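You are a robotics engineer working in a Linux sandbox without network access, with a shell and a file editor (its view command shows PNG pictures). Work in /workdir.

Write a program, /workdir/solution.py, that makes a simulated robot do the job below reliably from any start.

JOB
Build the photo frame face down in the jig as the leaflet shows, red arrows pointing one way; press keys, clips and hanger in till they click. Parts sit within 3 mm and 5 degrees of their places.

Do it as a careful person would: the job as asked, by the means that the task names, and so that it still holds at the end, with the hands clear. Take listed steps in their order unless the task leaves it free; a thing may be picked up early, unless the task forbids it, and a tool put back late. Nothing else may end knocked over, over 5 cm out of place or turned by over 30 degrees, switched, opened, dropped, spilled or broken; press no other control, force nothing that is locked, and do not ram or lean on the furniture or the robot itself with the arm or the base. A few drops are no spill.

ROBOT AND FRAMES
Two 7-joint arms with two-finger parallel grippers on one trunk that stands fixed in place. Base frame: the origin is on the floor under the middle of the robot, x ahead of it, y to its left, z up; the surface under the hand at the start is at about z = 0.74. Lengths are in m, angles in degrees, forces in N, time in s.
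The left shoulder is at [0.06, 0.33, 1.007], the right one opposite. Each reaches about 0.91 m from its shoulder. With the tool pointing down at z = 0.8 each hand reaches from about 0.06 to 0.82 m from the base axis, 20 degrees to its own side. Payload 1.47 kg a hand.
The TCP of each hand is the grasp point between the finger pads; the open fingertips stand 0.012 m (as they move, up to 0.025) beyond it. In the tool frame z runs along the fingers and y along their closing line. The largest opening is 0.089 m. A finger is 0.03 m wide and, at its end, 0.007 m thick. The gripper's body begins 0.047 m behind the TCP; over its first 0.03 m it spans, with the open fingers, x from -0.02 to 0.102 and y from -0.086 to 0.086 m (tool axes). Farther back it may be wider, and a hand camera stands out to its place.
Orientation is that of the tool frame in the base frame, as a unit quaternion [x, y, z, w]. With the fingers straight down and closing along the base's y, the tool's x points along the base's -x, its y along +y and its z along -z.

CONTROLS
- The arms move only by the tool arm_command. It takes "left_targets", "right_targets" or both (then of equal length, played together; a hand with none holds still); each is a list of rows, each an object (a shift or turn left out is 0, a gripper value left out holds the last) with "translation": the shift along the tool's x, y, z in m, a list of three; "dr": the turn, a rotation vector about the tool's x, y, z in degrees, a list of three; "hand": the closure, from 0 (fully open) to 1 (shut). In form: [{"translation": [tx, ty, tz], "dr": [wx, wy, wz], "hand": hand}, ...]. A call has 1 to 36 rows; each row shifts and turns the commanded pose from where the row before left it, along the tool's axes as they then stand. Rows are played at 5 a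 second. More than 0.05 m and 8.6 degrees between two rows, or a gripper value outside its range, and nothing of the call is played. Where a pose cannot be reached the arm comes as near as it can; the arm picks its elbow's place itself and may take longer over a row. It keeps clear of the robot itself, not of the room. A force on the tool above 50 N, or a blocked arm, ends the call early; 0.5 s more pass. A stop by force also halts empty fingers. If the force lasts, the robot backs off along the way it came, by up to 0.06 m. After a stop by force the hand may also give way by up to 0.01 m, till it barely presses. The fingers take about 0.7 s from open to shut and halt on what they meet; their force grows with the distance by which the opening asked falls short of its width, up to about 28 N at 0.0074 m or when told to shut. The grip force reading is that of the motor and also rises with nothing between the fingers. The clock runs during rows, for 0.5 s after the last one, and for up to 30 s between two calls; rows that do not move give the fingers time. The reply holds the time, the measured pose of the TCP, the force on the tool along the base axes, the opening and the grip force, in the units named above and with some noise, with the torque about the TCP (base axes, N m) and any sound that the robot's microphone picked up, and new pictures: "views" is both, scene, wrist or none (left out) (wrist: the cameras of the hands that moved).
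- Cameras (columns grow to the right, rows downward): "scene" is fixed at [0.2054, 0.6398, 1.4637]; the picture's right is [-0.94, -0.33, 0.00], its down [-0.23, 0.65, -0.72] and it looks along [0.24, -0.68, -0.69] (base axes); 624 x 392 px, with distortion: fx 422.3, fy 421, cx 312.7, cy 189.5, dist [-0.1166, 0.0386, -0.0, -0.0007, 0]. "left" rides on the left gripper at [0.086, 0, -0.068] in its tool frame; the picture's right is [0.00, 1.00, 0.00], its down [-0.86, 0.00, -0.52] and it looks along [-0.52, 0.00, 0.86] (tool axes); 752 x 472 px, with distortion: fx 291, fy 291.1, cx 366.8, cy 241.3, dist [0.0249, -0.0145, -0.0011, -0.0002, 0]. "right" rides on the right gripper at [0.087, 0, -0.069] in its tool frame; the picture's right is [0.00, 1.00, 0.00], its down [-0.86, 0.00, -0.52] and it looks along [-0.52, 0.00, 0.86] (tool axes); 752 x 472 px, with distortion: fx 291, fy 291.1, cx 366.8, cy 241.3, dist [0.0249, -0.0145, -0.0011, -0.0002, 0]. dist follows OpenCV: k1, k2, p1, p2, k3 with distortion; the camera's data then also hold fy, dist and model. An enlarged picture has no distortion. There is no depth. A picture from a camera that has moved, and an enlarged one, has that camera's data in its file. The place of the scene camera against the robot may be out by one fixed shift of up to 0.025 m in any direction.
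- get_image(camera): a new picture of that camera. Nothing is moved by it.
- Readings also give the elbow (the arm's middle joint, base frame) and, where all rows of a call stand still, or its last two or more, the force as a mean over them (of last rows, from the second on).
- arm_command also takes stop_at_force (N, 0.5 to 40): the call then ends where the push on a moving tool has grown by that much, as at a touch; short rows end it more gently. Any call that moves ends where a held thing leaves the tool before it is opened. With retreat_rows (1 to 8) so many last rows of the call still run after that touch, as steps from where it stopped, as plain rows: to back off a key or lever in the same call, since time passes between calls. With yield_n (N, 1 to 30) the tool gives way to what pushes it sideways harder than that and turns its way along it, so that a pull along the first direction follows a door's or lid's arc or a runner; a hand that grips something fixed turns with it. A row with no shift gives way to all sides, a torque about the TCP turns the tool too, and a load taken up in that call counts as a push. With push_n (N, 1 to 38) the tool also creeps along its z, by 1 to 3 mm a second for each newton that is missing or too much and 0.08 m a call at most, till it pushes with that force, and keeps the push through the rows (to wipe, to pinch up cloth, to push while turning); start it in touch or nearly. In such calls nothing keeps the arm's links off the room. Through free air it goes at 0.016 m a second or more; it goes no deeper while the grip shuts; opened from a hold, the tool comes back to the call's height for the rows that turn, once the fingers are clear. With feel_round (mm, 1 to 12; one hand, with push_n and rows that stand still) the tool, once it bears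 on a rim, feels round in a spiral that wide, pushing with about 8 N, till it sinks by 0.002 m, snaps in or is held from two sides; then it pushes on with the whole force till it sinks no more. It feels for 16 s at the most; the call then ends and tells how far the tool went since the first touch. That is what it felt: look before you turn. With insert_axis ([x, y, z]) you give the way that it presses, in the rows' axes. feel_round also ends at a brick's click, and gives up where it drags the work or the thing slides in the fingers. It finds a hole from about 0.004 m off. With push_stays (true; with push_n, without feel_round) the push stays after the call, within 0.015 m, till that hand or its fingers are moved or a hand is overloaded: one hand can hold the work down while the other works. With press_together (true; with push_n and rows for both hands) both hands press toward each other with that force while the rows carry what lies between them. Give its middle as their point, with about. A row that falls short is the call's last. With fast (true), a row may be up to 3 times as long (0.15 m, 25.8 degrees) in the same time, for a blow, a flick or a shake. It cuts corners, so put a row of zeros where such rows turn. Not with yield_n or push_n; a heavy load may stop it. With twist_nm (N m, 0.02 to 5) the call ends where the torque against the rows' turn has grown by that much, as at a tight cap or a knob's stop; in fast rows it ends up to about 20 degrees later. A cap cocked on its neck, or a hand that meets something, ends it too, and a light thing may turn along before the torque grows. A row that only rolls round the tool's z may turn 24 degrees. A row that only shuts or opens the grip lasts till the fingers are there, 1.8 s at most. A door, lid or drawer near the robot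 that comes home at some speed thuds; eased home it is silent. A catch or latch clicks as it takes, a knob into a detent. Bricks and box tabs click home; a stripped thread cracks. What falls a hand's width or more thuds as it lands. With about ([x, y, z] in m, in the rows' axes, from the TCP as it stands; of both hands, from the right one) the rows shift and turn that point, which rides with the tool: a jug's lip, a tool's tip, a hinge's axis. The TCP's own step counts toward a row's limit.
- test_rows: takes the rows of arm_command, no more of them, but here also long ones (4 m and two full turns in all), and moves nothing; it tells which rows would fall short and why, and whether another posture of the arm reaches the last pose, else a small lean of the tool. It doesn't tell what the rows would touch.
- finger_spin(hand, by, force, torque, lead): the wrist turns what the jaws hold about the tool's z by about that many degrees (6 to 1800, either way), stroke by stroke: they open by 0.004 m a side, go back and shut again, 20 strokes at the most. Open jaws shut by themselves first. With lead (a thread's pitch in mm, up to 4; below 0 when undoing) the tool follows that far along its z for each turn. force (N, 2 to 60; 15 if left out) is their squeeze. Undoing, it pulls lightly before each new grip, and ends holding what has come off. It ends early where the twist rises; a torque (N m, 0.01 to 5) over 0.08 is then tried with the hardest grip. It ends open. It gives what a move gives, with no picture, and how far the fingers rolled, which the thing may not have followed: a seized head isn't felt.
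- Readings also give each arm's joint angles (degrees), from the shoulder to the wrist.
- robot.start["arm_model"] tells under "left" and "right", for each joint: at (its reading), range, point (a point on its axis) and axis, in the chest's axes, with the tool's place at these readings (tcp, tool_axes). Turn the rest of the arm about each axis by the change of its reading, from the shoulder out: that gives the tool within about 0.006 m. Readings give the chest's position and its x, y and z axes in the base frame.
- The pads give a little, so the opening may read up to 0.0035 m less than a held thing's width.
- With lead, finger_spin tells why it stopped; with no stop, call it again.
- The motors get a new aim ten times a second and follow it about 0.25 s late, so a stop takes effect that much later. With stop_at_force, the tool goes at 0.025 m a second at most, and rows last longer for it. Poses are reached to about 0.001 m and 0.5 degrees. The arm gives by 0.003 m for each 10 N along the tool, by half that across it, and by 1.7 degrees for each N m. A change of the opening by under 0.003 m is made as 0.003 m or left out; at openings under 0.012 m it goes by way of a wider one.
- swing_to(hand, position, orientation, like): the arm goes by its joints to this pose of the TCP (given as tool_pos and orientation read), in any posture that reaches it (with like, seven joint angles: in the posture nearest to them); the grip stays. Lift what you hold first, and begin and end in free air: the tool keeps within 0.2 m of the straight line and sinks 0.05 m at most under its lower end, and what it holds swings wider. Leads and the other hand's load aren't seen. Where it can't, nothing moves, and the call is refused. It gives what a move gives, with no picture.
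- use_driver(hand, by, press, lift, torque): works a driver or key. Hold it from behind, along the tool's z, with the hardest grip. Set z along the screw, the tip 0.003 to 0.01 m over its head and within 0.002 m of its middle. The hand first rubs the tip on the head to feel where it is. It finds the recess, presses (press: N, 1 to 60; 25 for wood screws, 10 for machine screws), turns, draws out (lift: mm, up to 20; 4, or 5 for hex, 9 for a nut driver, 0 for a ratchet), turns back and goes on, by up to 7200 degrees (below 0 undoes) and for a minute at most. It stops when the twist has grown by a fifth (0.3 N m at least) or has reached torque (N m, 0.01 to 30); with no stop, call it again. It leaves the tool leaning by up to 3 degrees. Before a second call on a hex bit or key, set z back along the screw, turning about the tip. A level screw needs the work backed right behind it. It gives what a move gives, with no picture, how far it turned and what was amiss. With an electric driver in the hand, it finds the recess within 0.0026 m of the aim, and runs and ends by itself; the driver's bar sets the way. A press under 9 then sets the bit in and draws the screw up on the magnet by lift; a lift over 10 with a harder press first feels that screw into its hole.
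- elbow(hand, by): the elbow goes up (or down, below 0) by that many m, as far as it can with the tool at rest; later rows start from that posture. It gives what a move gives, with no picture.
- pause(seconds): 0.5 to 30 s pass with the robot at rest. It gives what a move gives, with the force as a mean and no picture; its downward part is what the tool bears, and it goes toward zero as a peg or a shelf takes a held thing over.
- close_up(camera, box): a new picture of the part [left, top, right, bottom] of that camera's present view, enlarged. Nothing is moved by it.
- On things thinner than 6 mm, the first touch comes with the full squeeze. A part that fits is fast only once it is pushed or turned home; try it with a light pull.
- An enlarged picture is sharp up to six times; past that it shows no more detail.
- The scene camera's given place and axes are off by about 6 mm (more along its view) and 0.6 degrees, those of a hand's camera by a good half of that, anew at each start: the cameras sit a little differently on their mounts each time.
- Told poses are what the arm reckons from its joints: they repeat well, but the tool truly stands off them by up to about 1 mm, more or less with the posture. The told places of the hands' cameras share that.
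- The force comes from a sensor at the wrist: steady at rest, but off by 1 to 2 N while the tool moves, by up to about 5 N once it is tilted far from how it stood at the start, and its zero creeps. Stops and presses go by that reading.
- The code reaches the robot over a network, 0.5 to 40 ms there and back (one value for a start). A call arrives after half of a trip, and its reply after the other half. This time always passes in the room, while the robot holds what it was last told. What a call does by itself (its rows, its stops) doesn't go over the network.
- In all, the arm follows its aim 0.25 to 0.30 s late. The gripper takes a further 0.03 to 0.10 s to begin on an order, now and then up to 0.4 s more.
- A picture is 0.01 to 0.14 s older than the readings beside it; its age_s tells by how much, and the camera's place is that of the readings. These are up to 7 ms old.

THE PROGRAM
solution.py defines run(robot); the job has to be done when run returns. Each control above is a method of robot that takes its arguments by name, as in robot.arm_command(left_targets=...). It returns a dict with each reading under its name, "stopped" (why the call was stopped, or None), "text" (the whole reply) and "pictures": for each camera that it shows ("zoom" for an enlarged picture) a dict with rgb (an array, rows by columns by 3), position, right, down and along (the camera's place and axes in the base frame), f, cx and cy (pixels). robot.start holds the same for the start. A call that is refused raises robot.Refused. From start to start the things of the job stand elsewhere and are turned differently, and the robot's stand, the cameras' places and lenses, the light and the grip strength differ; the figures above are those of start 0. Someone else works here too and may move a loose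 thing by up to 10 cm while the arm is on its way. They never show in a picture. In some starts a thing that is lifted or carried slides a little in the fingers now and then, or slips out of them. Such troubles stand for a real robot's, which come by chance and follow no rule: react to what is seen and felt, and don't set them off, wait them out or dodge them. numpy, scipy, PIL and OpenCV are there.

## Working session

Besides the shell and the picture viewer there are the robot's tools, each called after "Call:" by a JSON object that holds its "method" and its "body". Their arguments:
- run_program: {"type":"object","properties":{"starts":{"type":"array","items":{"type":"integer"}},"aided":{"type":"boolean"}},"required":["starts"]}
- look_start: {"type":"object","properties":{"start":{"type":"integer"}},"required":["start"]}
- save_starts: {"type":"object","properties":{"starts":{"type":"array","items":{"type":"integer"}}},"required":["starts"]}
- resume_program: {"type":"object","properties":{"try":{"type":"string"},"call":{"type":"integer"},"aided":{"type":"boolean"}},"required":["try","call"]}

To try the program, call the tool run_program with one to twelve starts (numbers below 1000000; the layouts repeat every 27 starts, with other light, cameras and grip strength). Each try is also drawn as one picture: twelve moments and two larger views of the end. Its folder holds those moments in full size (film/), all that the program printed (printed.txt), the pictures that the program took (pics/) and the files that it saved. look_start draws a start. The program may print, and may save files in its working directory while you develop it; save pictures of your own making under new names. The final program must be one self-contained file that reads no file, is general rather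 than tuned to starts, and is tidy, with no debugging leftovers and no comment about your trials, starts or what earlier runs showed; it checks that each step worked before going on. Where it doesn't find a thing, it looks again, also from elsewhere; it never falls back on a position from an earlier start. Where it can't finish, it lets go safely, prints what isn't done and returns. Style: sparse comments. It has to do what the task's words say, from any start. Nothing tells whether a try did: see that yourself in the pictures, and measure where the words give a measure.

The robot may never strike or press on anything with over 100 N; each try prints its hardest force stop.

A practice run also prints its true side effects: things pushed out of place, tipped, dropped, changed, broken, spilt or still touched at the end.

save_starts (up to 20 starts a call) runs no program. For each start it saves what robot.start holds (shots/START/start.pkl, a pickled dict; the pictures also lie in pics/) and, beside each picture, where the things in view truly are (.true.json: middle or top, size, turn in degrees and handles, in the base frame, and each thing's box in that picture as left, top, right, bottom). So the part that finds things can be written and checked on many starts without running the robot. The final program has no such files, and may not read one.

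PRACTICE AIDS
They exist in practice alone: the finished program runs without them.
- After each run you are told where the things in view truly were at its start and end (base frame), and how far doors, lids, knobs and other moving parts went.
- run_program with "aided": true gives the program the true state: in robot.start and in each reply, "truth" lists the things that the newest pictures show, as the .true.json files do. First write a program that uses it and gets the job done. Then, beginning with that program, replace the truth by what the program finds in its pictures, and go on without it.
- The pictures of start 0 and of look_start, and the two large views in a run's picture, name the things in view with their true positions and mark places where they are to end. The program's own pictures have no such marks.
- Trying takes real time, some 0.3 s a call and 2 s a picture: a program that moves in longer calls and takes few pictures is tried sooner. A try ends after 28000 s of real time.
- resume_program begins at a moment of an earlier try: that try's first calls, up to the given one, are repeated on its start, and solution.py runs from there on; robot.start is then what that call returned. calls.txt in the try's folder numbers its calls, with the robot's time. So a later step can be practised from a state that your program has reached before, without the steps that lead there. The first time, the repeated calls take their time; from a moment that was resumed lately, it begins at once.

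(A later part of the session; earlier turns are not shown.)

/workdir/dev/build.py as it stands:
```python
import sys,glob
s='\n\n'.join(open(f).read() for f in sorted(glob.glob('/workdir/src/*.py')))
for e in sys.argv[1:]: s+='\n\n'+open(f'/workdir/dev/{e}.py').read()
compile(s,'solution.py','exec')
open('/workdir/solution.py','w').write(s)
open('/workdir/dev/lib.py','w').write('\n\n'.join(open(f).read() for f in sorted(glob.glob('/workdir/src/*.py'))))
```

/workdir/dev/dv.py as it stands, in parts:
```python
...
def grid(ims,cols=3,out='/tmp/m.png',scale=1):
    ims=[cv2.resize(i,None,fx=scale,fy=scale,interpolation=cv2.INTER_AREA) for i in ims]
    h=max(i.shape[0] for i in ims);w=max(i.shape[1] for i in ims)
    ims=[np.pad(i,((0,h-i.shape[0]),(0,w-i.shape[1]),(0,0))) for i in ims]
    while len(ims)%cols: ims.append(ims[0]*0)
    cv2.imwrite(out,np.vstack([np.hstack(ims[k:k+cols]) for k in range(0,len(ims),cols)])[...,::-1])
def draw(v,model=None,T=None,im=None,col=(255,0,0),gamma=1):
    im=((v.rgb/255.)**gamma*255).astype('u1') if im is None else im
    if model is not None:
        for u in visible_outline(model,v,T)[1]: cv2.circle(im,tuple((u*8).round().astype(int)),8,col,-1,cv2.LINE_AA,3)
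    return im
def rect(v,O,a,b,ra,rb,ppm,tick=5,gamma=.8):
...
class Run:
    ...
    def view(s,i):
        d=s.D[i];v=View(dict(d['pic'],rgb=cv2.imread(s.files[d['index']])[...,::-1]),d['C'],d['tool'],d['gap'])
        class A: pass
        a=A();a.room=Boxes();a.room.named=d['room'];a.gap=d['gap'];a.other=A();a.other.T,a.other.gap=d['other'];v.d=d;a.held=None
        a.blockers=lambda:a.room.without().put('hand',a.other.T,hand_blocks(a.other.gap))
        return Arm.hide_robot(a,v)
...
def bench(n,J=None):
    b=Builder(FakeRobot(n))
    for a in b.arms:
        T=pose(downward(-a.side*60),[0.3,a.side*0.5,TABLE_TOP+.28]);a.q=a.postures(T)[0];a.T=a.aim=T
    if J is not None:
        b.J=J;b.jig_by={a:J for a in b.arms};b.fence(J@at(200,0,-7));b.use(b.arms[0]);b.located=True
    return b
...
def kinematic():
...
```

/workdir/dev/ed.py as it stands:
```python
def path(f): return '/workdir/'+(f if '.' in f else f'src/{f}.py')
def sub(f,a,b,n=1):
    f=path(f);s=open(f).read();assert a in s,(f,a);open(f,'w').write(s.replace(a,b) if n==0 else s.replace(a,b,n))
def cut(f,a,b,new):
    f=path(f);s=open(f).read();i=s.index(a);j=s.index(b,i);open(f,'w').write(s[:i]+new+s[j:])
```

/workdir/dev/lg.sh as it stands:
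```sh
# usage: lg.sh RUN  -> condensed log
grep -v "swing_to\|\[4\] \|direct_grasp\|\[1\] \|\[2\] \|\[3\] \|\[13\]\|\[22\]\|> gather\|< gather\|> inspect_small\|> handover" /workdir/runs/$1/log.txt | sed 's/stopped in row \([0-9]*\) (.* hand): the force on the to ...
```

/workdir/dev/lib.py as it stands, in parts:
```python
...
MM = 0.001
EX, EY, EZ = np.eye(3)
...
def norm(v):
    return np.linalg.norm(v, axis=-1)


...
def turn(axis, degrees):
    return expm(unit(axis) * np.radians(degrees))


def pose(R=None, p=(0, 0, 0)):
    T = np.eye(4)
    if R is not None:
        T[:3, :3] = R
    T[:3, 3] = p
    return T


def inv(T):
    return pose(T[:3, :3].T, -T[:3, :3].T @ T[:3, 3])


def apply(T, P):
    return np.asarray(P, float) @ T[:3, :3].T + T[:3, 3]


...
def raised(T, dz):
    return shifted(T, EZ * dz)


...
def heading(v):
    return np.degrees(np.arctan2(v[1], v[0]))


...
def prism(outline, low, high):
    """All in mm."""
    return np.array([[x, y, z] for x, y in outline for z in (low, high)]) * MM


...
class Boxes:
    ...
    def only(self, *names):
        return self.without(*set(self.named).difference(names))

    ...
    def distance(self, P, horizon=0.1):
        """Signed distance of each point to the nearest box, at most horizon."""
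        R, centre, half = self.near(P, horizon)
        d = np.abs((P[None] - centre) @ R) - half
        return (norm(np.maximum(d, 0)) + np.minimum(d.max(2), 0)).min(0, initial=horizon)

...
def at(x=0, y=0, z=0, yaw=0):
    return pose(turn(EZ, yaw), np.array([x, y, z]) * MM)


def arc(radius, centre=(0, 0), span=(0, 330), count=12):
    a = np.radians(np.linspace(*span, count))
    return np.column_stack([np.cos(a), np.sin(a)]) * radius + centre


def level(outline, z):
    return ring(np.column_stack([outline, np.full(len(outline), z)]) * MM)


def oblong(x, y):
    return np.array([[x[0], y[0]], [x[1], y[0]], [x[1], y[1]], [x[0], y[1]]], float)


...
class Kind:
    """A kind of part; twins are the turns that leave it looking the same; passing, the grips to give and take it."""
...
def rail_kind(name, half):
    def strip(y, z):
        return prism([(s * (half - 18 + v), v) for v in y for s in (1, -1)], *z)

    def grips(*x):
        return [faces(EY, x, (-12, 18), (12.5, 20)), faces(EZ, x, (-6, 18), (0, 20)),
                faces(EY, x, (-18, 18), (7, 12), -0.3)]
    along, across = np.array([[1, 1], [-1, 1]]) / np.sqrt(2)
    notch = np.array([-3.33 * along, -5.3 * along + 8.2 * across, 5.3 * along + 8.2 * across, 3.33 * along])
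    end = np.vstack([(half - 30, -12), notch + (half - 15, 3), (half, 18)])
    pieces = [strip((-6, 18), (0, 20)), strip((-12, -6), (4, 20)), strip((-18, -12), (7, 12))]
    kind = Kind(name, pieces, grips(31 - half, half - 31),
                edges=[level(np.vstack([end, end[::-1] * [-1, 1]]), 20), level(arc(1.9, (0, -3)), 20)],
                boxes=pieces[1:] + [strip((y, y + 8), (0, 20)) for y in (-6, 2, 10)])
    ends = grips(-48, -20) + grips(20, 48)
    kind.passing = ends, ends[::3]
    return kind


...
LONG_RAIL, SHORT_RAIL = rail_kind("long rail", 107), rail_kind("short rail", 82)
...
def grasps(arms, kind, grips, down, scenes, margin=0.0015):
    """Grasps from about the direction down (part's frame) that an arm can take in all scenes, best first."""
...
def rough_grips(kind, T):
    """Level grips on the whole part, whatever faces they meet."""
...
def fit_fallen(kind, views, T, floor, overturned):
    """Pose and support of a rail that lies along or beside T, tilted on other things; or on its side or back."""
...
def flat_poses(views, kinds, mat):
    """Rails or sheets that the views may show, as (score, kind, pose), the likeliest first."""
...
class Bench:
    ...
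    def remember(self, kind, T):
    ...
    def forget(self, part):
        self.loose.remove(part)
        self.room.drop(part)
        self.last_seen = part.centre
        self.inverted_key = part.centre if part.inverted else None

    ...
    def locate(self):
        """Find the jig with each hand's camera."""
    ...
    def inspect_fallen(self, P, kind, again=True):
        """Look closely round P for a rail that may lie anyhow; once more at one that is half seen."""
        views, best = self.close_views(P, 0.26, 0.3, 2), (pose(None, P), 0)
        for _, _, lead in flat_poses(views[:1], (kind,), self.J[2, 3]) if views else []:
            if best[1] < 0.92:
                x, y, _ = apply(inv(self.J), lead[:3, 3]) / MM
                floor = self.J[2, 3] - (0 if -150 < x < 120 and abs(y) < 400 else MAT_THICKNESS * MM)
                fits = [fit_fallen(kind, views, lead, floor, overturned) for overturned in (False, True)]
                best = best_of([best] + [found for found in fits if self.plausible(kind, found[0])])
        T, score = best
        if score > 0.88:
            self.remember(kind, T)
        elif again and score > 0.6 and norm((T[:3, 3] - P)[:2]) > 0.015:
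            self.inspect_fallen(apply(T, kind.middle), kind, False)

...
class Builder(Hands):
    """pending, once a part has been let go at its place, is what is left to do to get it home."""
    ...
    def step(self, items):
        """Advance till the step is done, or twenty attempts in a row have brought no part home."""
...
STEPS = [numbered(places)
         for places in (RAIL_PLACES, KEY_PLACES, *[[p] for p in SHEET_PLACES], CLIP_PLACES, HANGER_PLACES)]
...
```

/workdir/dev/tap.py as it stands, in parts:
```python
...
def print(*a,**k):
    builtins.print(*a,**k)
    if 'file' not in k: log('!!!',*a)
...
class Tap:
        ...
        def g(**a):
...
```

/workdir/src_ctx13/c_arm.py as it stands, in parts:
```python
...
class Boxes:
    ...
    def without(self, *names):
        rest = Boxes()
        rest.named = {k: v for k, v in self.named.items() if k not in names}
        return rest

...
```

```bash
cd /workdir/dev && cat > t2.py <<'E'
from dv import *
import time
r=Run('049_start291');J=r.extra
print(J)
kinematic();b=bench(0,J)
kind=LONG_RAIL
for y,yaw,roll in ((452.8,0,180),(452.8,180,180),(448,0,180),(448,180,180),(460,180,180),(-452,0,180)):
    T=J@at(0,y,-0.5+(8.5 if abs(y)<400 else 0),yaw)@pose(turn(EX,roll))@pose(None,-LONG_RAIL.middle)
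    p=b.remember(LONG_RAIL,T);t=time.time();scenes=[(p.T,b.room.without(p))]
    print(y,yaw)
    for grips in (kind.passing[0],kind.grips,rough_grips(kind,p.T)):
        print('   ',[(g.arm.name,round(g.width,4),round(g.worth,2),g.G[:3,2],g.G[:3,3]*1000) for g in grasps(b.arms,kind,grips,-p.T[2,:3],scenes)[:2]])
    b.forget(p)
E
python3 t2.py | sed 's/np.float64//g;s/array//g'; sed -n '/^class Boxes/,/^class Arm/p' ../src/c_arm.py
```

```text
[[ 1.   -0.   -0.    0.5 ]
 [ 0.    1.    0.   -0.03]
 [ 0.   -0.    1.    0.75]
 [ 0.    0.    0.    1.  ]]
452.8 0
    []
    []
    [('left', (0.0361), (1.23), ([-0., -0.,  1.]), ([  0.9 ,   0.01, -15.66])), ('left', (0.0361), (1.01), ([-0., -0.,  1.]), ([  0.9 ,   0.01, -15.66]))]
452.8 180
    []
    []
    [('left', (0.0361), (1.23), ([0., 0., 1.]), ([  0.89,   0.01, -15.65])), ('left', (0.0361), (1.01), ([0., 0., 1.]), ([  0.89,   0.01, -15.65]))]
448 0
    []
    []
    [('left', (0.0361), (1.23), ([-0., -0.,  1.]), ([  0.9 ,   0.01, -15.66])), ('left', (0.0361), (1.0), ([-0., -0.,  1.]), ([  0.9 ,   0.01, -15.66]))]
448 180
    []
    []
    [('left', (0.0361), (1.23), ([0., 0., 1.]), ([  0.89,   0.01, -15.65])), ('left', (0.0361), (1.0), ([0., 0., 1.]), ([  0.89,   0.01, -15.65]))]
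460 180
    [('left', (0.036), (1.85), ([0., 0., 1.]), ([34.  ,  0.  , -8.05])), ('left', (0.036), (1.82), ([0., 0., 1.]), ([-34.  ,   0.  ,  -8.05]))]
    [('left', (0.036), (1.52), ([0., 0., 1.]), ([-0.  ,  0.  , -8.06])), ('left', (0.036), (1.33), ([0., 0., 1.]), ([-0.  ,  0.  , -8.06]))]
    [('left', (0.0361), (1.24), ([0., 0., 1.]), ([ 0.89,  0.01, -7.25])), ('left', (0.0361), (1.06), ([0., 0., 1.]), ([ 0.89,  0.01, -7.25]))]
-452 0
    []
    []
    [('right', (0.0361), (1.22), ([-0., -0.,  1.]), ([  0.9 ,   0.01, -15.66])), ('right', (0.0361), (1.12), ([-0., -0.,  1.]), ([  0.9 ,   0.01, -15.66]))]
class Boxes:
    """Named obstacles."""

    def __init__(self):
        self.named = {}
        self._all = None

    def put(self, name, T, pieces):
        self.named[name] = [(T @ pose(None, (P.min(0) + P.max(0)) / 2), np.ptp(P, axis=0) / 2) for P in pieces]
        self._all = None
        return self

    def drop(self, name):
        self.named.pop(name, None)
        self._all = None

    def without(self, *names):
        rest = Boxes()
        rest.named = {k: v for k, v in self.named.items() if k not in names}
        return rest

    def only(self, *names):
        return self.without(*set(self.named).difference(names))

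    def sunk(self, name, depth):
        boxes = self.without()
        boxes.named[name] = [(raised(T, -depth), half) for T, half in self.named.get(name, ())]
        return boxes

    def corners(self):
        signs = np.array(list(itertools.product((-1, 1), repeat=3)))
        return [apply(T, signs * half) for boxes in self.named.values() for T, half in boxes]

    def near(self, P, horizon):
        if self._all is None:
            boxes = [b for group in self.named.values() for b in group]
            T, half = np.reshape([b[0] for b in boxes], (-1, 4, 4)), np.reshape([b[1] for b in boxes], (-1, 3))
            self._all = T[:, :3, :3], T[:, :3, 3], half, np.einsum("nij,nj->ni", np.abs(T[:, :3, :3]), half)
        R, centre, half, extent = self._all
        near = ((centre - extent < P.max(0) + horizon) & (centre + extent > P.min(0) - horizon)).all(1)
        return R[near], centre[near, None], half[near, None]

    def distance(self, P, horizon=0.1):
        """Signed distance of each point to the nearest box, at most horizon."""
        R, centre, half = self.near(P, horizon)
        d = np.abs((P[None] - centre) @ R) - half
        return (norm(np.maximum(d, 0)) + np.minimum(d.max(2), 0)).min(0, initial=horizon)

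    def hide(self, eye, P):
        """Which of the points lie behind a box, seen from eye?"""
        R, centre, half = self.near(np.vstack([P, eye]), 0)
        start, ray = (eye - centre) @ R, (P - eye)[None] @ R + 1e-9
        half = np.sign(ray) * np.maximum(half - 0.0004, 0.0002)
        enter, leave = ((-half - start) / ray).max(2), ((half - start) / ray).min(2)
        return ((enter < leave) & (enter > 0) & (enter < 1 - 0.0012 / norm(P - eye))).any(0)


class FingerEdges:
    """Edges of the hand's own fingers, by which its camera's true mount is found."""
    shade = "dark"
    ONE = np.array([[[10, 0, -0.85], [-10, 0, -0.95]], [[-14.5, 0, -5], [-14.45, 0, -18]],
                    [[16.1, 6.95, -9], [16.1, 6.95, -4]], [[16.1, 6, -2.1], [16.1, 3, -2.1]]]) * MM

    def outline(self, view, T, spacing=5):
        one = self.ONE + [0, view.gap / 2, fingertip(view.gap) + 0.00016]
        both = np.vstack([one, one[:, ::-1] * [1, -1, 1]])
        X, n = along_segments(view, T, both[:, 0], both[:, 1], spacing / 2)
        outer = X[:, 0] > 0.0155
        inside = np.column_stack([0.016 * outer, X[:, 1] + np.sign(X[:, 1]) * np.where(outer, -0.0035, 0.0035),
                                  np.full(len(X), fingertip(view.gap) - 0.012)])
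        away = view.project(apply(T, X)) - view.project(apply(T, inside))
        return X, n * np.sign(np.sum(away * n, 1))[:, None]


# ---------------------------------------------------------------- one arm

def subdivide(path, step, degrees):
    out = []
    for A, B in zip(path, path[1:]):
        n = int(max(1, np.ceil(max(norm(A[:3, 3] - B[:3, 3]) / step, angle(A, B) / degrees) - 1e-6)))
        out += [between(A, B, (i + 1) / n) for i in range(n)]
    return out


def sweep(A, B, extra_roll=0):
    """Poses from A to B that lean by the shortest way and roll about the tool's z."""
    pivot = np.cross(A[:3, 2], B[:3, 2])
    lean = unit(pivot) * np.arctan2(norm(pivot), A[:3, 2] @ B[:3, 2])
    rest = (expm(lean) @ A[:3, :3]).T @ B[:3, :3]
    roll = heading(rest[:, 0])
    roll -= extra_roll * np.sign(roll)
    n = int(np.ceil(max(abs(roll), np.degrees(norm(lean)), 1) / 30))
    return [pose(expm(s * lean) @ A[:3, :3] @ turn(EZ, s * roll), A[:3, 3] + s * (B[:3, 3] - A[:3, 3]))
            for s in np.linspace(0, 1, n + 1)]


class Arm:
```

```bash
cd /workdir/dev && cat > t3.py <<'E'
from ed import *
sub('g_bench','''        if score > 0.88:
            self.remember(kind, T)
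''','''        if score > 0.88:
            sunk = -self.room.only("ground").distance(apply(T, kind.solid.points)).min()
            self.remember(kind, raised(T, max(sunk, 0)))
''')
E
python3 t3.py; cat > e22.py <<'E'
def _run(robot):
    CAP[0]=robot.start['time']+800
    b=Builder(robot);b.locate();b.stocked=True
    b.last_seen=apply(b.J,[-.012,.420,.004])
    b.step(dict(list(STEPS[0].items())[:2]));print(list(b.home))
E
cd ..; python3 dev/build.py tap e22; cd dev; sed -i 's/-0.5+(8.5/1.5+(8.5/' t2.py; python3 t2.py | sed 's/np.float64//g;s/array//g' | cut -c1-120 | sed -n 5,16p
```

```text
452.8 0
    [('left', (0.036), (0.88), ([-0.,  0.,  1.]), ([-33.99,   0.  , -14.05])), ('left', (0.036), (0.85), ([-0.,  0.,  1.
    [('left', (0.036), (0.73), ([-0.,  0.,  1.]), ([  0.01,   0.  , -14.06])), ('left', (0.036), (0.52), ([-0.,  0.,  1.
    [('left', (0.0361), (1.23), ([-0., -0.,  1.]), ([  0.9 ,   0.01, -13.86])), ('left', (0.0361), (1.02), ([-0., -0.,  
452.8 180
    [('left', (0.036), (0.88), ([0., 0., 1.]), ([ 33.99,   0.  , -14.05])), ('left', (0.036), (0.85), ([0., 0., 1.]), ([
    [('left', (0.036), (0.73), ([0., 0., 1.]), ([ -0.01,   0.  , -14.06])), ('left', (0.036), (0.52), ([0., 0., 1.]), ([
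    [('left', (0.0361), (1.23), ([0., 0., 1.]), ([  0.89,   0.01, -13.85])), ('left', (0.0361), (1.02), ([0., 0., 1.]), 
448 0
    [('left', (0.036), (0.88), ([-0.,  0.,  1.]), ([-33.99,   0.  , -14.05])), ('left', (0.036), (0.85), ([-0.,  0.,  1.
    [('left', (0.036), (0.73), ([-0.,  0.,  1.]), ([  0.01,   0.  , -14.06])), ('left', (0.036), (0.51), ([-0.,  0.,  1.
    [('left', (0.0361), (1.23), ([-0., -0.,  1.]), ([  0.9 ,   0.01, -13.86])), ('left', (0.0361), (1.01), ([-0., -0.,  
```

Call:
{"method": "resume_program", "body": {"try": "049_start291", "call": 229}}

```text
start 291: the program ran to its end; ended at 1245 s after 322 calls; force stops 0; side effects: none; picture: runs/050_start291/film.png
truly, at the start (base frame, m): short frame rail middle [0.505, 0.205, 0.759], turned 0.0 degrees; long frame rail middle [0.505, 0.133, 0.759], turned 0.0 degrees; short frame rail middle [0.505, 0.277, 0.759], turned 0.0 degrees; long frame rail middle [0.477, 0.414, 0.752], turned -180.0 degrees; small glass pane middle [0.58, -0.247, 0.775], turned 0.0 degrees; mounted photo middle [0.45, -0.247, 0.775], turned 0.0 degrees; photo back middle [0.52, -0.402, 0.776], turned -90.0 degrees; bow tie key middle [0.322, 0.011, 0.755], turned 101.0 degrees; back clip middle [0.421, -0.336, 0.754], turned 32.0 degrees; back clip middle [0.353, -0.173, 0.76], turned -8.0 degrees; bow tie key middle [0.349, 0.183, 0.755], turned -98.0 degrees; back clip middle [0.66, -0.315, 0.745], turned 118.0 degrees; bow tie key middle [0.63, 0.234, 0.755], turned 55.0 degrees; back clip middle [0.416, -0.452, 0.754], turned 34.0 degrees; toothed brass hanger middle [0.566, -0.151, 0.754], turned 5.0 degrees; photo frame job board middle [0.48, -0.032, 0.757], turned -90.0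 degrees
truly, at the end (base frame, m): short frame rail middle [0.505, 0.205, 0.759], turned 0.0 degrees; long frame rail middle [0.496, -0.096, 0.768], turned -180.0 degrees; short frame rail middle [0.505, 0.277, 0.759], turned 0.0 degrees; long frame rail middle [0.381, -0.05, 0.768], turned -159.0 degrees; small glass pane middle [0.58, -0.247, 0.775], turned 0.0 degrees; mounted photo middle [0.45, -0.247, 0.775], turned 0.0 degrees; photo back middle [0.52, -0.402, 0.776], turned -90.0 degrees; bow tie key middle [0.322, 0.011, 0.755], turned 101.0 degrees; back clip middle [0.421, -0.336, 0.754], turned 32.0 degrees; back clip middle [0.353, -0.173, 0.76], turned -8.0 degrees; bow tie key middle [0.349, 0.183, 0.755], turned -98.0 degrees; back clip middle [0.66, -0.315, 0.745], turned 118.0 degrees; bow tie key middle [0.63, 0.234, 0.755], turned 55.0 degrees; back clip middle [0.416, -0.452, 0.754], turned 34.0 degrees; toothed brass hanger middle [0.566, -0.151, 0.754], turned 5.0 degrees; keepsake button middle [0.333, 0.488, 0.75], turned -90.0 degrees
Looking again: the long rail slipped out.
llow(route[1:], gap, step)
           ~~~~~~~~~~~^^^^^^^^^^^^^^^^^^^^^^
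  File "solution.py", line 754, in follow
    stopped = self.play(part, None if gap is None else [gap] * len(part))
  File "solution.py", line 724, in play
    reply = self.robot.arm_command(**{self.name + "_targets": rows}, **options)
  File "solution.py", line 2673, in g
    if Tap.t>CAP[0]: raise RuntimeError('practice time cap')
                     ^^^^^^^^^^^^^^^^^^^^^^^^^^^^^^^^^^^^^^^
RuntimeError: practice time cap

calls 322 pics 86 t 1245 cpu 347 real 1275
```

```bash
cd /workdir && bash dev/lg.sh 050_start291 | cut -c1-220
```

```text
> locate #2
 > calibrate #8
 < calibrate True 0.1s
 > calibrate #21
 < calibrate True 0.1s
< locate None 3.1s
> inspect_fallen #29 [-12. 420. 4.] long rail
< inspect_fallen None 9.0s
 > inspect_flat #38 [11. 309. 10.] [long rail short rail]
 > inspect_flat #50 [10. 165. 11.] [long rail short rail]
> pick #57 <long rail [10. 165. 10.] up [0. 0.02 1. ] > <G left w30.0 1.78 z[0. 0. -1.] in[-0. 3. 38.67]>
 fit0 long rail [v20 v21] 1.00 [0.3 0.05 0.43] [-0.18 -0.09 0.1 ] 
 # 66 l [3.5] [506. 135.9 788.2] [0.3, 0.3, -0.2] 0.0347 
 shut 0.0301 [0.4 -0.3 0.1]
 # 70 l [12] [506.3 136.8 796.5] [0.4, -0.2, -0.6] 0.0301 
> put_rail #71 left T[0. -64. 10.]
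 fit1 marks [v22 v23] 0.91 [-0.19 0.27 -0.19] [0. -0.01 0.16] 
 fit8 long rail [v24] 0.96 [-0.43 -0.14 0.2 ] [-0.39 -0.2 -0.06] 
 # 84 l [5] [495.6 -99.6 810.5] [0.7, -0.1, -0.7] 0.0301 
 # 85 l [5] [495.3 -98.1 808.3] [0.5, -0.2, -0.3] 0.0301 
 # 86 l [5] [495.5 -98. 797.3] [0.3, 0.0, 0.2] 0.0301 STOP16
< put_rail True 0.3s
< handover_grasps [<G left w36.0 1.19 z[-0. 0. 1.] in[34.05 0. 13.56]> <G right w30.0 1.95 z[0. 0. -1.] in[34. 3. 38.67]> T[449. -17. 926.]] 0.4s
> pick #89 <long rail [-1. 452. 2.] up [0. 0.01 -1. ] > <G left w36.0 1.19 z[-0. 0. 1.] in[34.05 0. 13.56]>
 fit9 long rail [v25 v26] 0.98 [-0.55 0.32 -1.86] [0.41 -0.02 -0.12] 
 # 101 l [3.5] [459.3 422.1 773.4] [0.4, -0.4, 0.8] 0.0412 STOP12
 shut 0.036 [0.6 -0.2 0. ]
 # 105 l [12] [459.2 421.4 783.4] [0.7, -0.4, -0.7] 0.036 
> hand_over #106 <G left w36.0 1.19 z[-0. 0. 1.] in[34.05 0. 13.56]> <G right w30.0 1.95 z[0. 0. -1.] in[34. 3. 38.67]> T[449. -17. 926.]
 # 107 l [] [418. -4.7 909.2] [0.5, -0.3, 0.2] 0.0 stopped in row 18 (left hand): the held thing left the tool
!!! Looking again: the long rail slipped out.
> inspect_fallen #108 [-49. 1. 14.] long rail
 > inspect_fallen #116 [-28. -56. 47.] long rail False
 < inspect_fallen None 34.4s
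< inspect_fallen None 72.6s
 > inspect_flat #128 [-128. -19. 3.] [long rail short rail]
 > inspect_flat #142 [-303. -237. 12.] [long rail short rail]
 > inspect_flat #154 [118. -3. 3.] [long rail short rail]
 > inspect_flat #170 [16. 275. 12.] [long rail short rail]
 > inspect_flat #180 [17. -434. -5.] [long rail short rail]
 > inspect_flat #201 [-141. 584. 5.] [long rail short rail]
 > inspect_flat #207 [-170. 575. 6.] [long rail short rail]
 < inspect_flat None 4.8s
 > inspect_flat #216 [-88. -4. 7.] [long rail short rail]
 > inspect_flat #222 [8. 76. 7.] [long rail short rail]
 > inspect_fallen #228 [8. 76. 7.] long rail
 > inspect_fallen #234 [114. -5. 48.] long rail False
 < inspect_fallen None 42.4s
 < inspect_fallen None 82.6s
 > inspect_flat #244 [-132. -21. 10.] [long rail short rail]
 > inspect_flat #250 [3. -96. 11.] [long rail short rail]
 > inspect_flat #282 [23. -431. 9.] [long rail short rail]
 > inspect_fallen #289 [23. -431. 9.] long rail
 < inspect_fallen None 37.4s
 > inspect_flat #297 [-237. -337. 2.] [long rail short rail]
 > inspect_fallen #305 [-237. -337. 2.] long rail
 > inspect_fallen #313 [-187. -261. 53.] long rail False
 < inspect_fallen None 32.4s
 < inspect_fallen None 72.8s
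 > inspect_flat #321 [-237. -294. -4.] [long rail short rail]
Traceback (most recent call last):
 File "solution.py", line 2759, in run
 try: _run(Tap(robot))
 ~~~~^^^^^^^^^^^^
 File "solution.py", line 2768, in _run
 b.step(dict(list(STEPS[0].items())[:2]));print(list(b.home))
 ~~~~~~^^^^^^^^^^^^^^^^^^^^^^^^^^^^^^^^^^
 File "solution.py", line 2614, in step
 if self.advance(items):
 ~~~~~~~~~~~~^^^^^^^
 File "solution.py", line 2600, in advance
 self.fill(place, kind, sum(items[name][0] is kind for name in missing))
 ~~~~~~~~~^^^^^^^^^^^^^^^^^^^^^^^^^^^^^^^^^^^^^^^^^^^^^^^^^^^^^^^^^^^^^^
 File "solution.py", line 2550, in fill
 parts = self.find(kind, count)
 File "solution.py", line 2541, in find
 self.gather(kind, count, apply(self.J, STORES[kind]) if near is None else near)
 ~~~~~~~~~~~^^^^^^^^^^^^^^^^^^^^^^^^^^^^^^^^^^^^^^^^^^^^^^^^^^^^^^^^^^^^^^^^^^^^
 File "solution.py", line 2710, in w
 try: r=_f(self,*a,**k)
 ~~^^^^^^^^^^^^^
 File "solution.py", line 1778, in gather
 self.inspect_flat(P, kinds)
 ~~~~~~~~~~~~~~~~~^^^^^^^^^^
 File "solution.py", line 2710, in w
 try: r=_f(self,*a,**k)
 ~~^^^^^^^^^^^^^
 File "solution.py", line 1720, in inspect_flat
 views = self.close_views(P, 0.24 if kinds is RAILS else 0.2, 0.3, 2)
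 File "solution.py", line 1635, in close_views
 if len(views) < count and apart and looker.vantage(P, sight, distance):
 ~~~~~~~~~~~~~~^^^^^^^^^^^^^^^^^^^^
 File "solution.py", line 920, in vantage
 self.travel(T, gap=OPEN)
 ~~~~~~~~~~~^^^^^^^^^^^^^
 File "solution.py", line 837, in travel
 return self.follow(route[1:], gap, step)
 ~~~~~~~~~~~^^^^^^^^^^^^^^^^^^^^^^
 File "solution.py", line 754, in follow
 stopped = self.play(part, None if gap is None else [gap] * len(part))
 File "solution.py", line 724, in play
 reply = self.robot.arm_command(**{self.name + "_targets": rows}, **options)
 File "solution.py", line 2673, in g
 if Tap.t>CAP[0]: raise RuntimeError('practice time cap')
 ^^^^^^^^^^^^^^^^^^^^^^^^^^^^^^^^^^^^^^^
RuntimeError: practice time cap

!!! calls 322 pics 86 t 1245 cpu 347 real 1275
```

View /workdir/runs/050_start291/film.png

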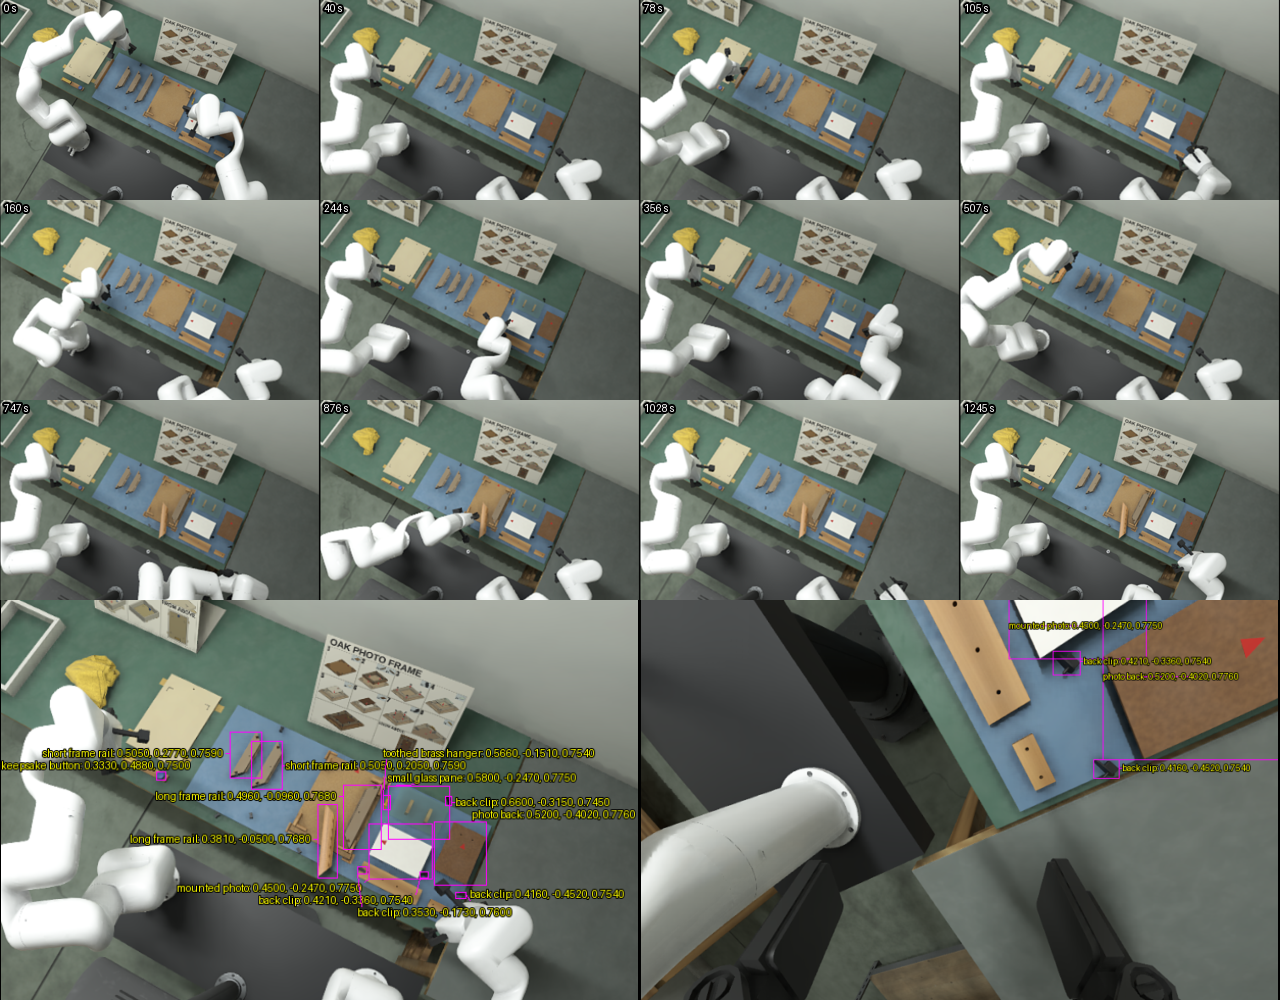

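```bash
cd /workdir; cat > dev/t2.py <<'E'
from dv import *
import time
r=Run('050_start291');J=r.extra;kind=LONG_RAIL
ims=[]
for c in (108,128,244):
    k=[i for i,d in enumerate(r.D) if d['call']>c][:2]
    views=[r.view(i) for i in k];im=[v.rgb.copy() for v in views]
    print(c,k)
    for sc,_,lead in flat_poses(views[:1],(kind,),J[2,3]):
        m=apply(inv(J),apply(lead,kind.middle))/MM
        print(' lead',round(sc,2),m,round(heading(lead[:,0])))
        if norm(m[:2]-[-115,-18])>60: continue
        for ov in (False,True):
            T,s=fit_fallen(kind,views,lead,J[2,3],ov)
            print('    ',ov,round(s,3),apply(T,kind.middle)*1000,round(heading(T[:,0])),T[2,:3])
            if ov: im=[draw(v,kind.solid,T,i) for v,i in zip(views,im)]
    ims+=im
grid(ims,cols=2,scale=.9)
E
cd dev && python3 t2.py
```

```text
108 [25, 26]
 lead 0.84 [-120.    -22.56    6.71] 21
     False 0.222 [380.13 -47.92 764.06] 21 [-0.01  0.27  0.96]
     True 0.936 [381.75 -50.61 766.88] -159 [ 0.02  0.   -1.  ]
 lead 0.54 [-64.47 -33.49  10.06] 180
     False 0.128 [ 464.45 -100.93  772.17] 0 [0.   0.04 1.  ]
     True 0.649 [ 463.56 -103.34  775.8 ] -180 [ 0.01 -0.3  -0.95]
 lead 0.38 [-37.84  18.49   6.59] -159
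 lead 0.36 [-30.28 -68.23   8.86] -179
 lead 0.35 [-66.07 -59.31   5.03] 170
128 [30, 31]
 lead 0.85 [-118.44  -15.28    7.33] 21
     False 0.23 [380.36 -53.31 773.85] 21 [ 0.05 -0.46  0.89]
     True 0.947 [380.96 -49.67 765.87] -159 [-0.   -0.01 -1.  ]
 lead 0.54 [-91.2  -31.07   5.61] -178
     False 0.477 [365.66 -76.11 772.24] 1 [ 0.05 -0.7   0.72]
     True 0.558 [415.63 -99.95 793.62] 0 [ 0.    0.24 -0.97]
 lead 0.41 [-81.   -72.74  12.84] 0
 lead 0.38 [-65.55 -12.62  10.37] 15
     False 0.202 [412.3  -77.03 789.93] 15 [ 0.11 -0.56  0.82]
     True 0.638 [392.15 -47.15 776.42] 16 [ 0.12 -0.96 -0.26]
 lead 0.36 [ -0.46 -67.25   8.15] 180
244 [64, 65]
 lead 0.84 [-118.78  -15.71    6.61] 21
     False 0.198 [382.4  -53.08 778.66] 21 [ 0.   -0.49  0.87]
     True 0.932 [380.57 -49.89 765.9 ] -159 [-0. -0. -1.]
 lead 0.48 [-122.19  -38.92    9.23] 9
     False 0.474 [364.4  -67.44 781.81] 9 [0.19 0.72 0.67]
     True 0.528 [336.23 -77.71 788.7 ] 9 [ 0.27 -0.96 -0.03]
 lead 0.42 [  0.33 -67.51   7.96] -180
 lead 0.4 [-33.16  22.45   5.97] -154
 lead 0.39 [-33.62 -30.05   8.32] -179
```

View /tmp/m.png

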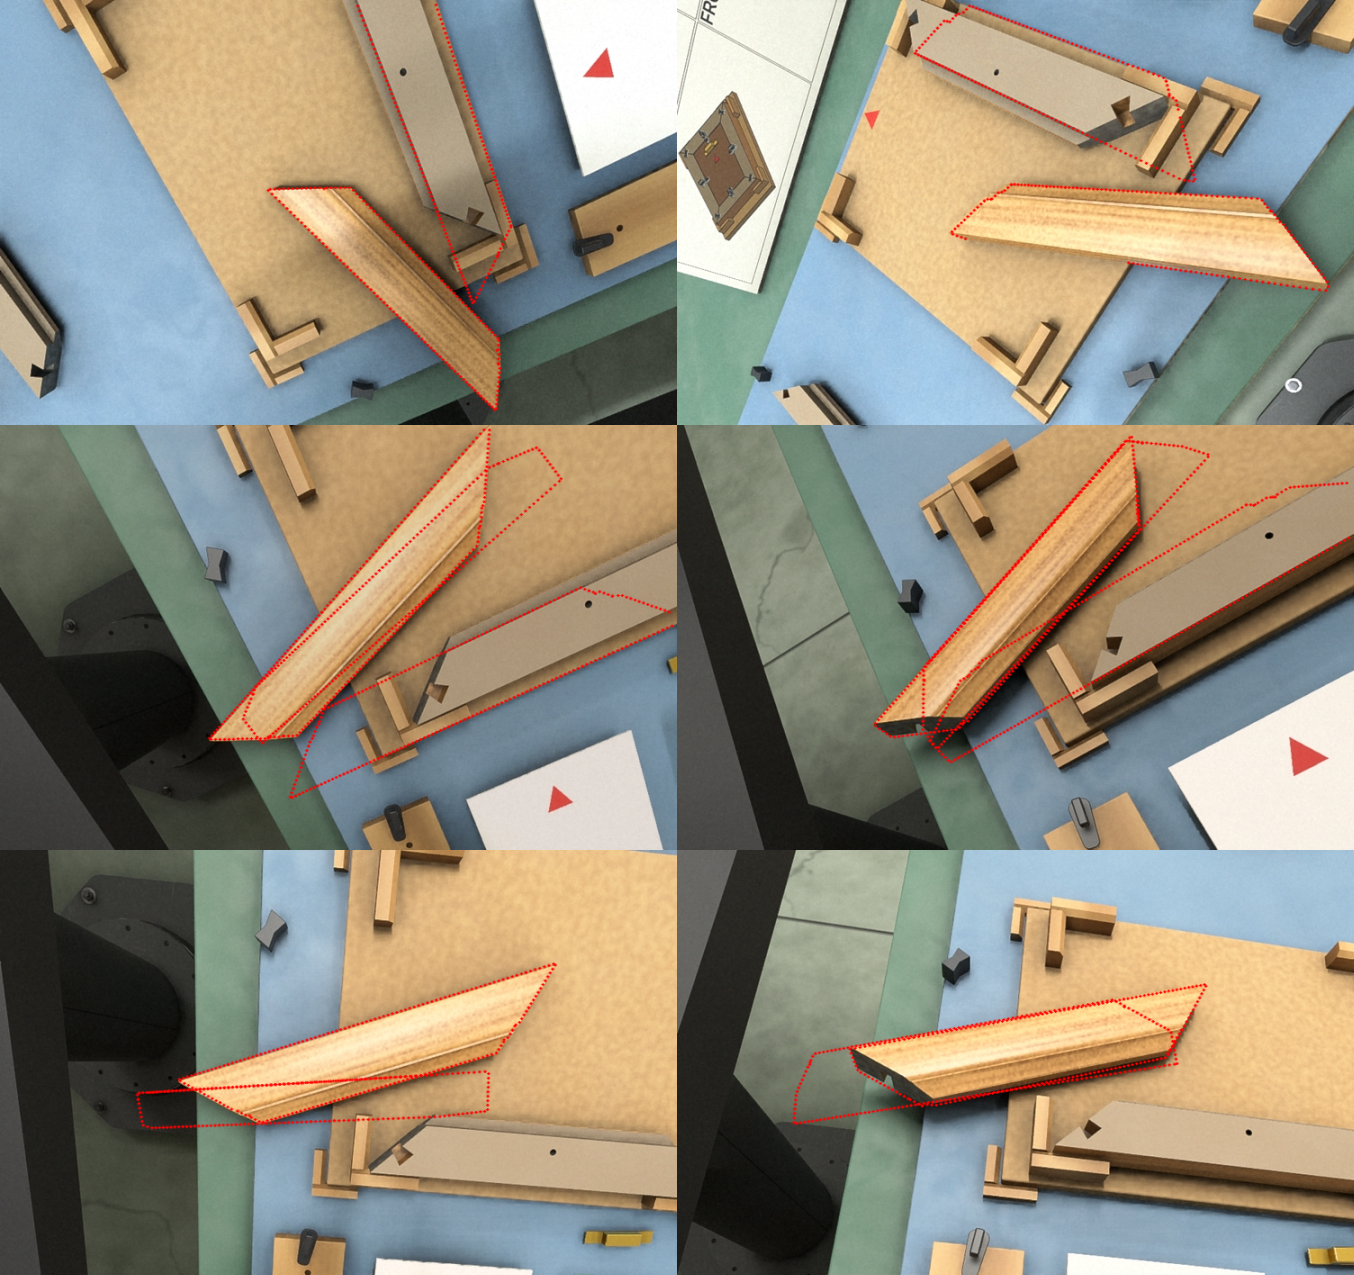

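```bash
cd /workdir && cat > dev/t2.py <<'E'
from dv import *
ims=[]
r=Run('046_start266');J=r.extra;kind=LONG_RAIL
views=[r.view(i) for i in (53,54)]
P=apply(J,[-.048,.1255,.019])
leads=flat_poses(views[:1],(kind,),J[2,3]);lead=min(leads,key=lambda l:norm(l[2][:3,3]-P))[2]
T,s=fit_fallen(kind,views,lead,J[2,3],True);print(T,s)
for i,end in ((54,-1),(57,-1),(56,1),(53,1)):
    v=r.view(i)
    O=apply(T,[end*0.089,0,0]);a=T[:3,:3]@[end,1,0];b=T[:3,2]
    ims.append(rect(v,O,a,b,(-24,24),(-6,26),16,tick=2,gamma=.7))
grid(ims,cols=2)
E
cd dev && python3 t2.py
```

```text
[[ 1.   -0.    0.03  0.4 ]
 [-0.03  0.02  1.    0.03]
 [-0.   -1.    0.02  0.77]
 [ 0.    0.    0.    1.  ]] 0.9317677059836342
```

View /tmp/m.png

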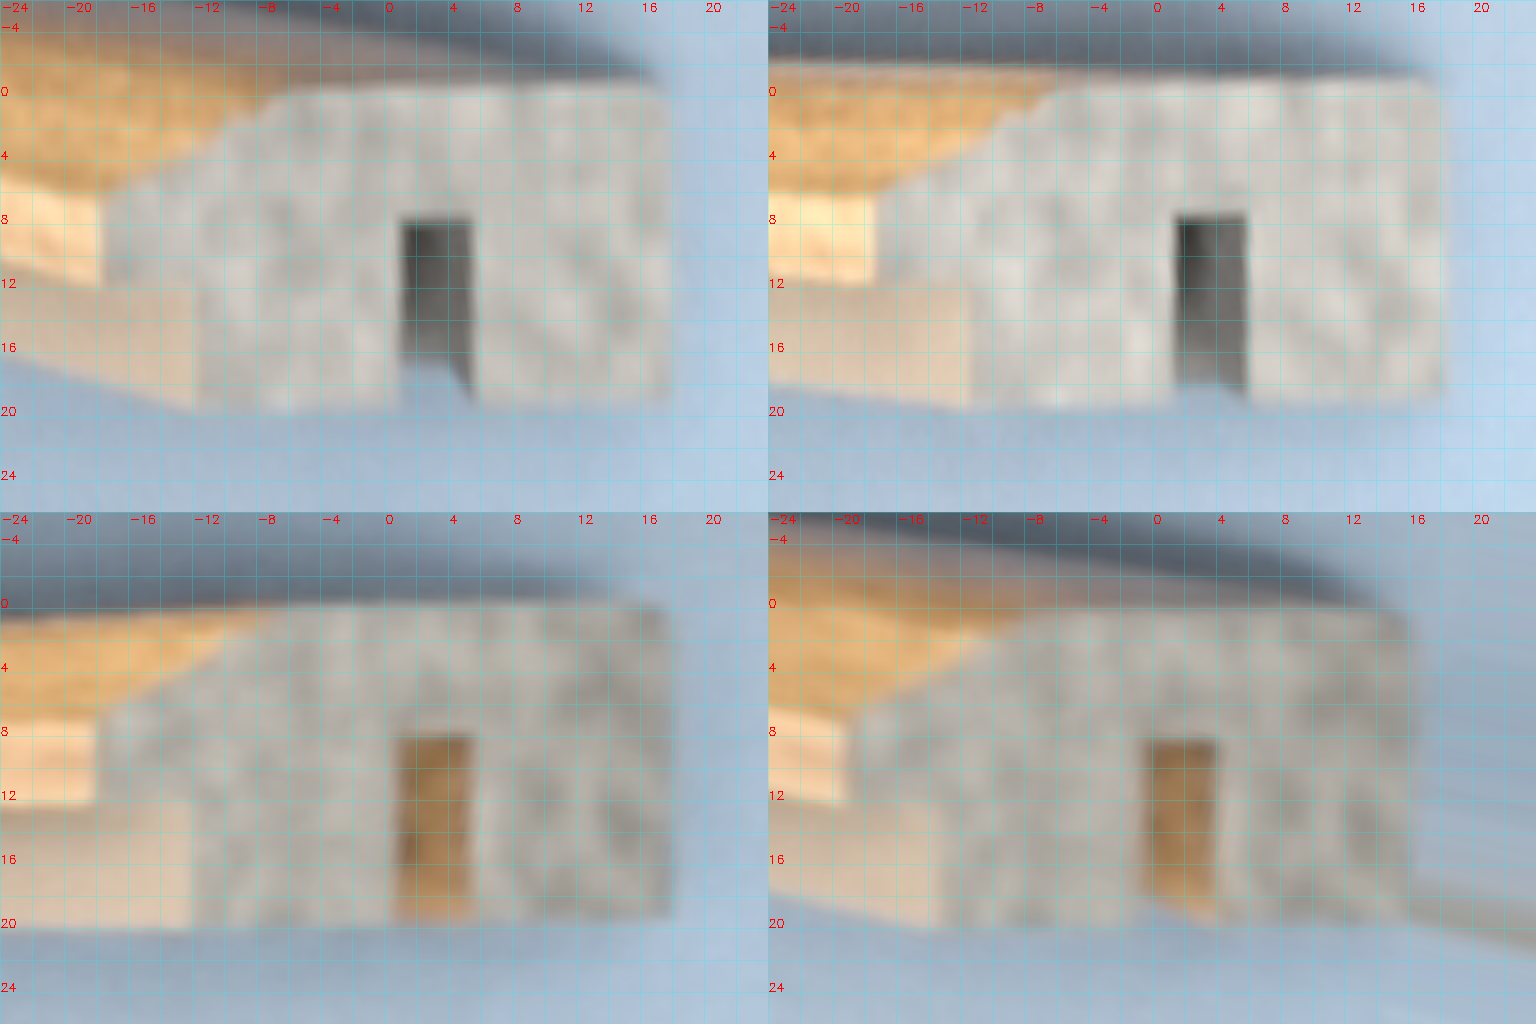

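```bash
cd /workdir/dev && cat > t3.py <<'E'
from ed import *
sub('d_parts','''    def strip(y, z):
        return prism([(s * (half - 18 + v), v) for v in y for s in (1, -1)], *z)
''','''    def mitred(*profile):
        return np.array([(s * (half - 18 + y), y, z) for y, z in profile for s in (1, -1)]) * MM
''')
cut('d_parts','    pieces = [strip(','    ends = grips','''    pieces = [mitred((-12, 3), (-7, 0), (16.8, 0), (18, 1.2), (18, 20), (-12, 20)),
              mitred((-18, 6.5), (-12, 3), (-12, 12), (-18, 12))]
    strips = [((-12, -6), (4, 20)), ((-18, -12), (7, 12))] + [((y, y + 8), (0, 20)) for y in (-6, 2, 10)]
    kind = Kind(name, pieces, grips(31 - half, half - 31),
                edges=[level(np.vstack([end, end[::-1] * [-1, 1]]), 20), level(arc(1.9, (0, -3)), 20)],
                boxes=[mitred(*oblong(y, z)) for y, z in strips])
''')
E
python3 t3.py; cd ..; python3 dev/build.py tap; cd dev; cat > t2.py <<'E'
from dv import *
kind=LONG_RAIL
for name,k,P in (('050_start291',(25,26),(.381,-.05,.768)),('050_start291',(30,31),(.381,-.05,.768)),('050_start291',(64,65),(.381,-.05,.768)),('049_start291',(63,64),(.494,.421,.750)),('049_start291',(65,66),(.494,.421,.750)),('049_start291',(68,69),(.494,.421,.750)),('046_start266',(53,54),(.397,.044,.767)),('046_start266',(55,56),(.397,.044,.767)),('046_start266',(57,58),(.397,.044,.767)),('047_start266',(9,10),(.397,.044,.767))):
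    r=Run(name);J=r.extra
    views=[r.view(i) for i in k]
    leads=flat_poses(views[:1],(kind,),J[2,3]);lead=min(leads,key=lambda l:norm(l[2][:3,3]-P)-.05*l[0])[2]
    T,s=fit_fallen(kind,views,lead,J[2,3]-.0085*(P[2]<.755),True)
    print(name,k,round(s,3),(apply(T,kind.middle)-P)*1000,T[2,:3],round(J[2,3],4))
E
python3 t2.py
```

```text
050_start291 (25, 26) 0.943 [ 0.77 -0.55 -1.19] [ 0.01 -0.   -1.  ] 0.7486
050_start291 (30, 31) 0.947 [-0.33  0.35 -1.48] [-0.    0.03 -1.  ] 0.7486
050_start291 (64, 65) 0.941 [-0.64  0.15 -1.47] [-0.    0.03 -1.  ] 0.7486
049_start291 (63, 64) 0.944 [-0.29  0.36 -1.21] [-0.    0.02 -1.  ] 0.7487
049_start291 (65, 66) 0.859 [-0.31  0.45 -1.54] [-0.    0.02 -1.  ] 0.7487
049_start291 (68, 69) 0.857 [ 0.78  0.92 -0.47] [ 0.05  0.08 -1.  ] 0.7487
046_start266 (53, 54) 0.934 [ 0.32 -0.26  0.21] [-0.01 -1.    0.01] 0.7482
046_start266 (55, 56) 0.948 [ 0.27 -0.32 -0.01] [ 0. -1.  0.] 0.7482
046_start266 (57, 58) 0.656 [14.18 -2.32 13.52] [-0.17 -0.99  0.02] 0.7482
047_start266 (9, 10) 0.949 [ 0.88 -0.27  0.36] [-0.01 -1.    0.01] 0.7482
```

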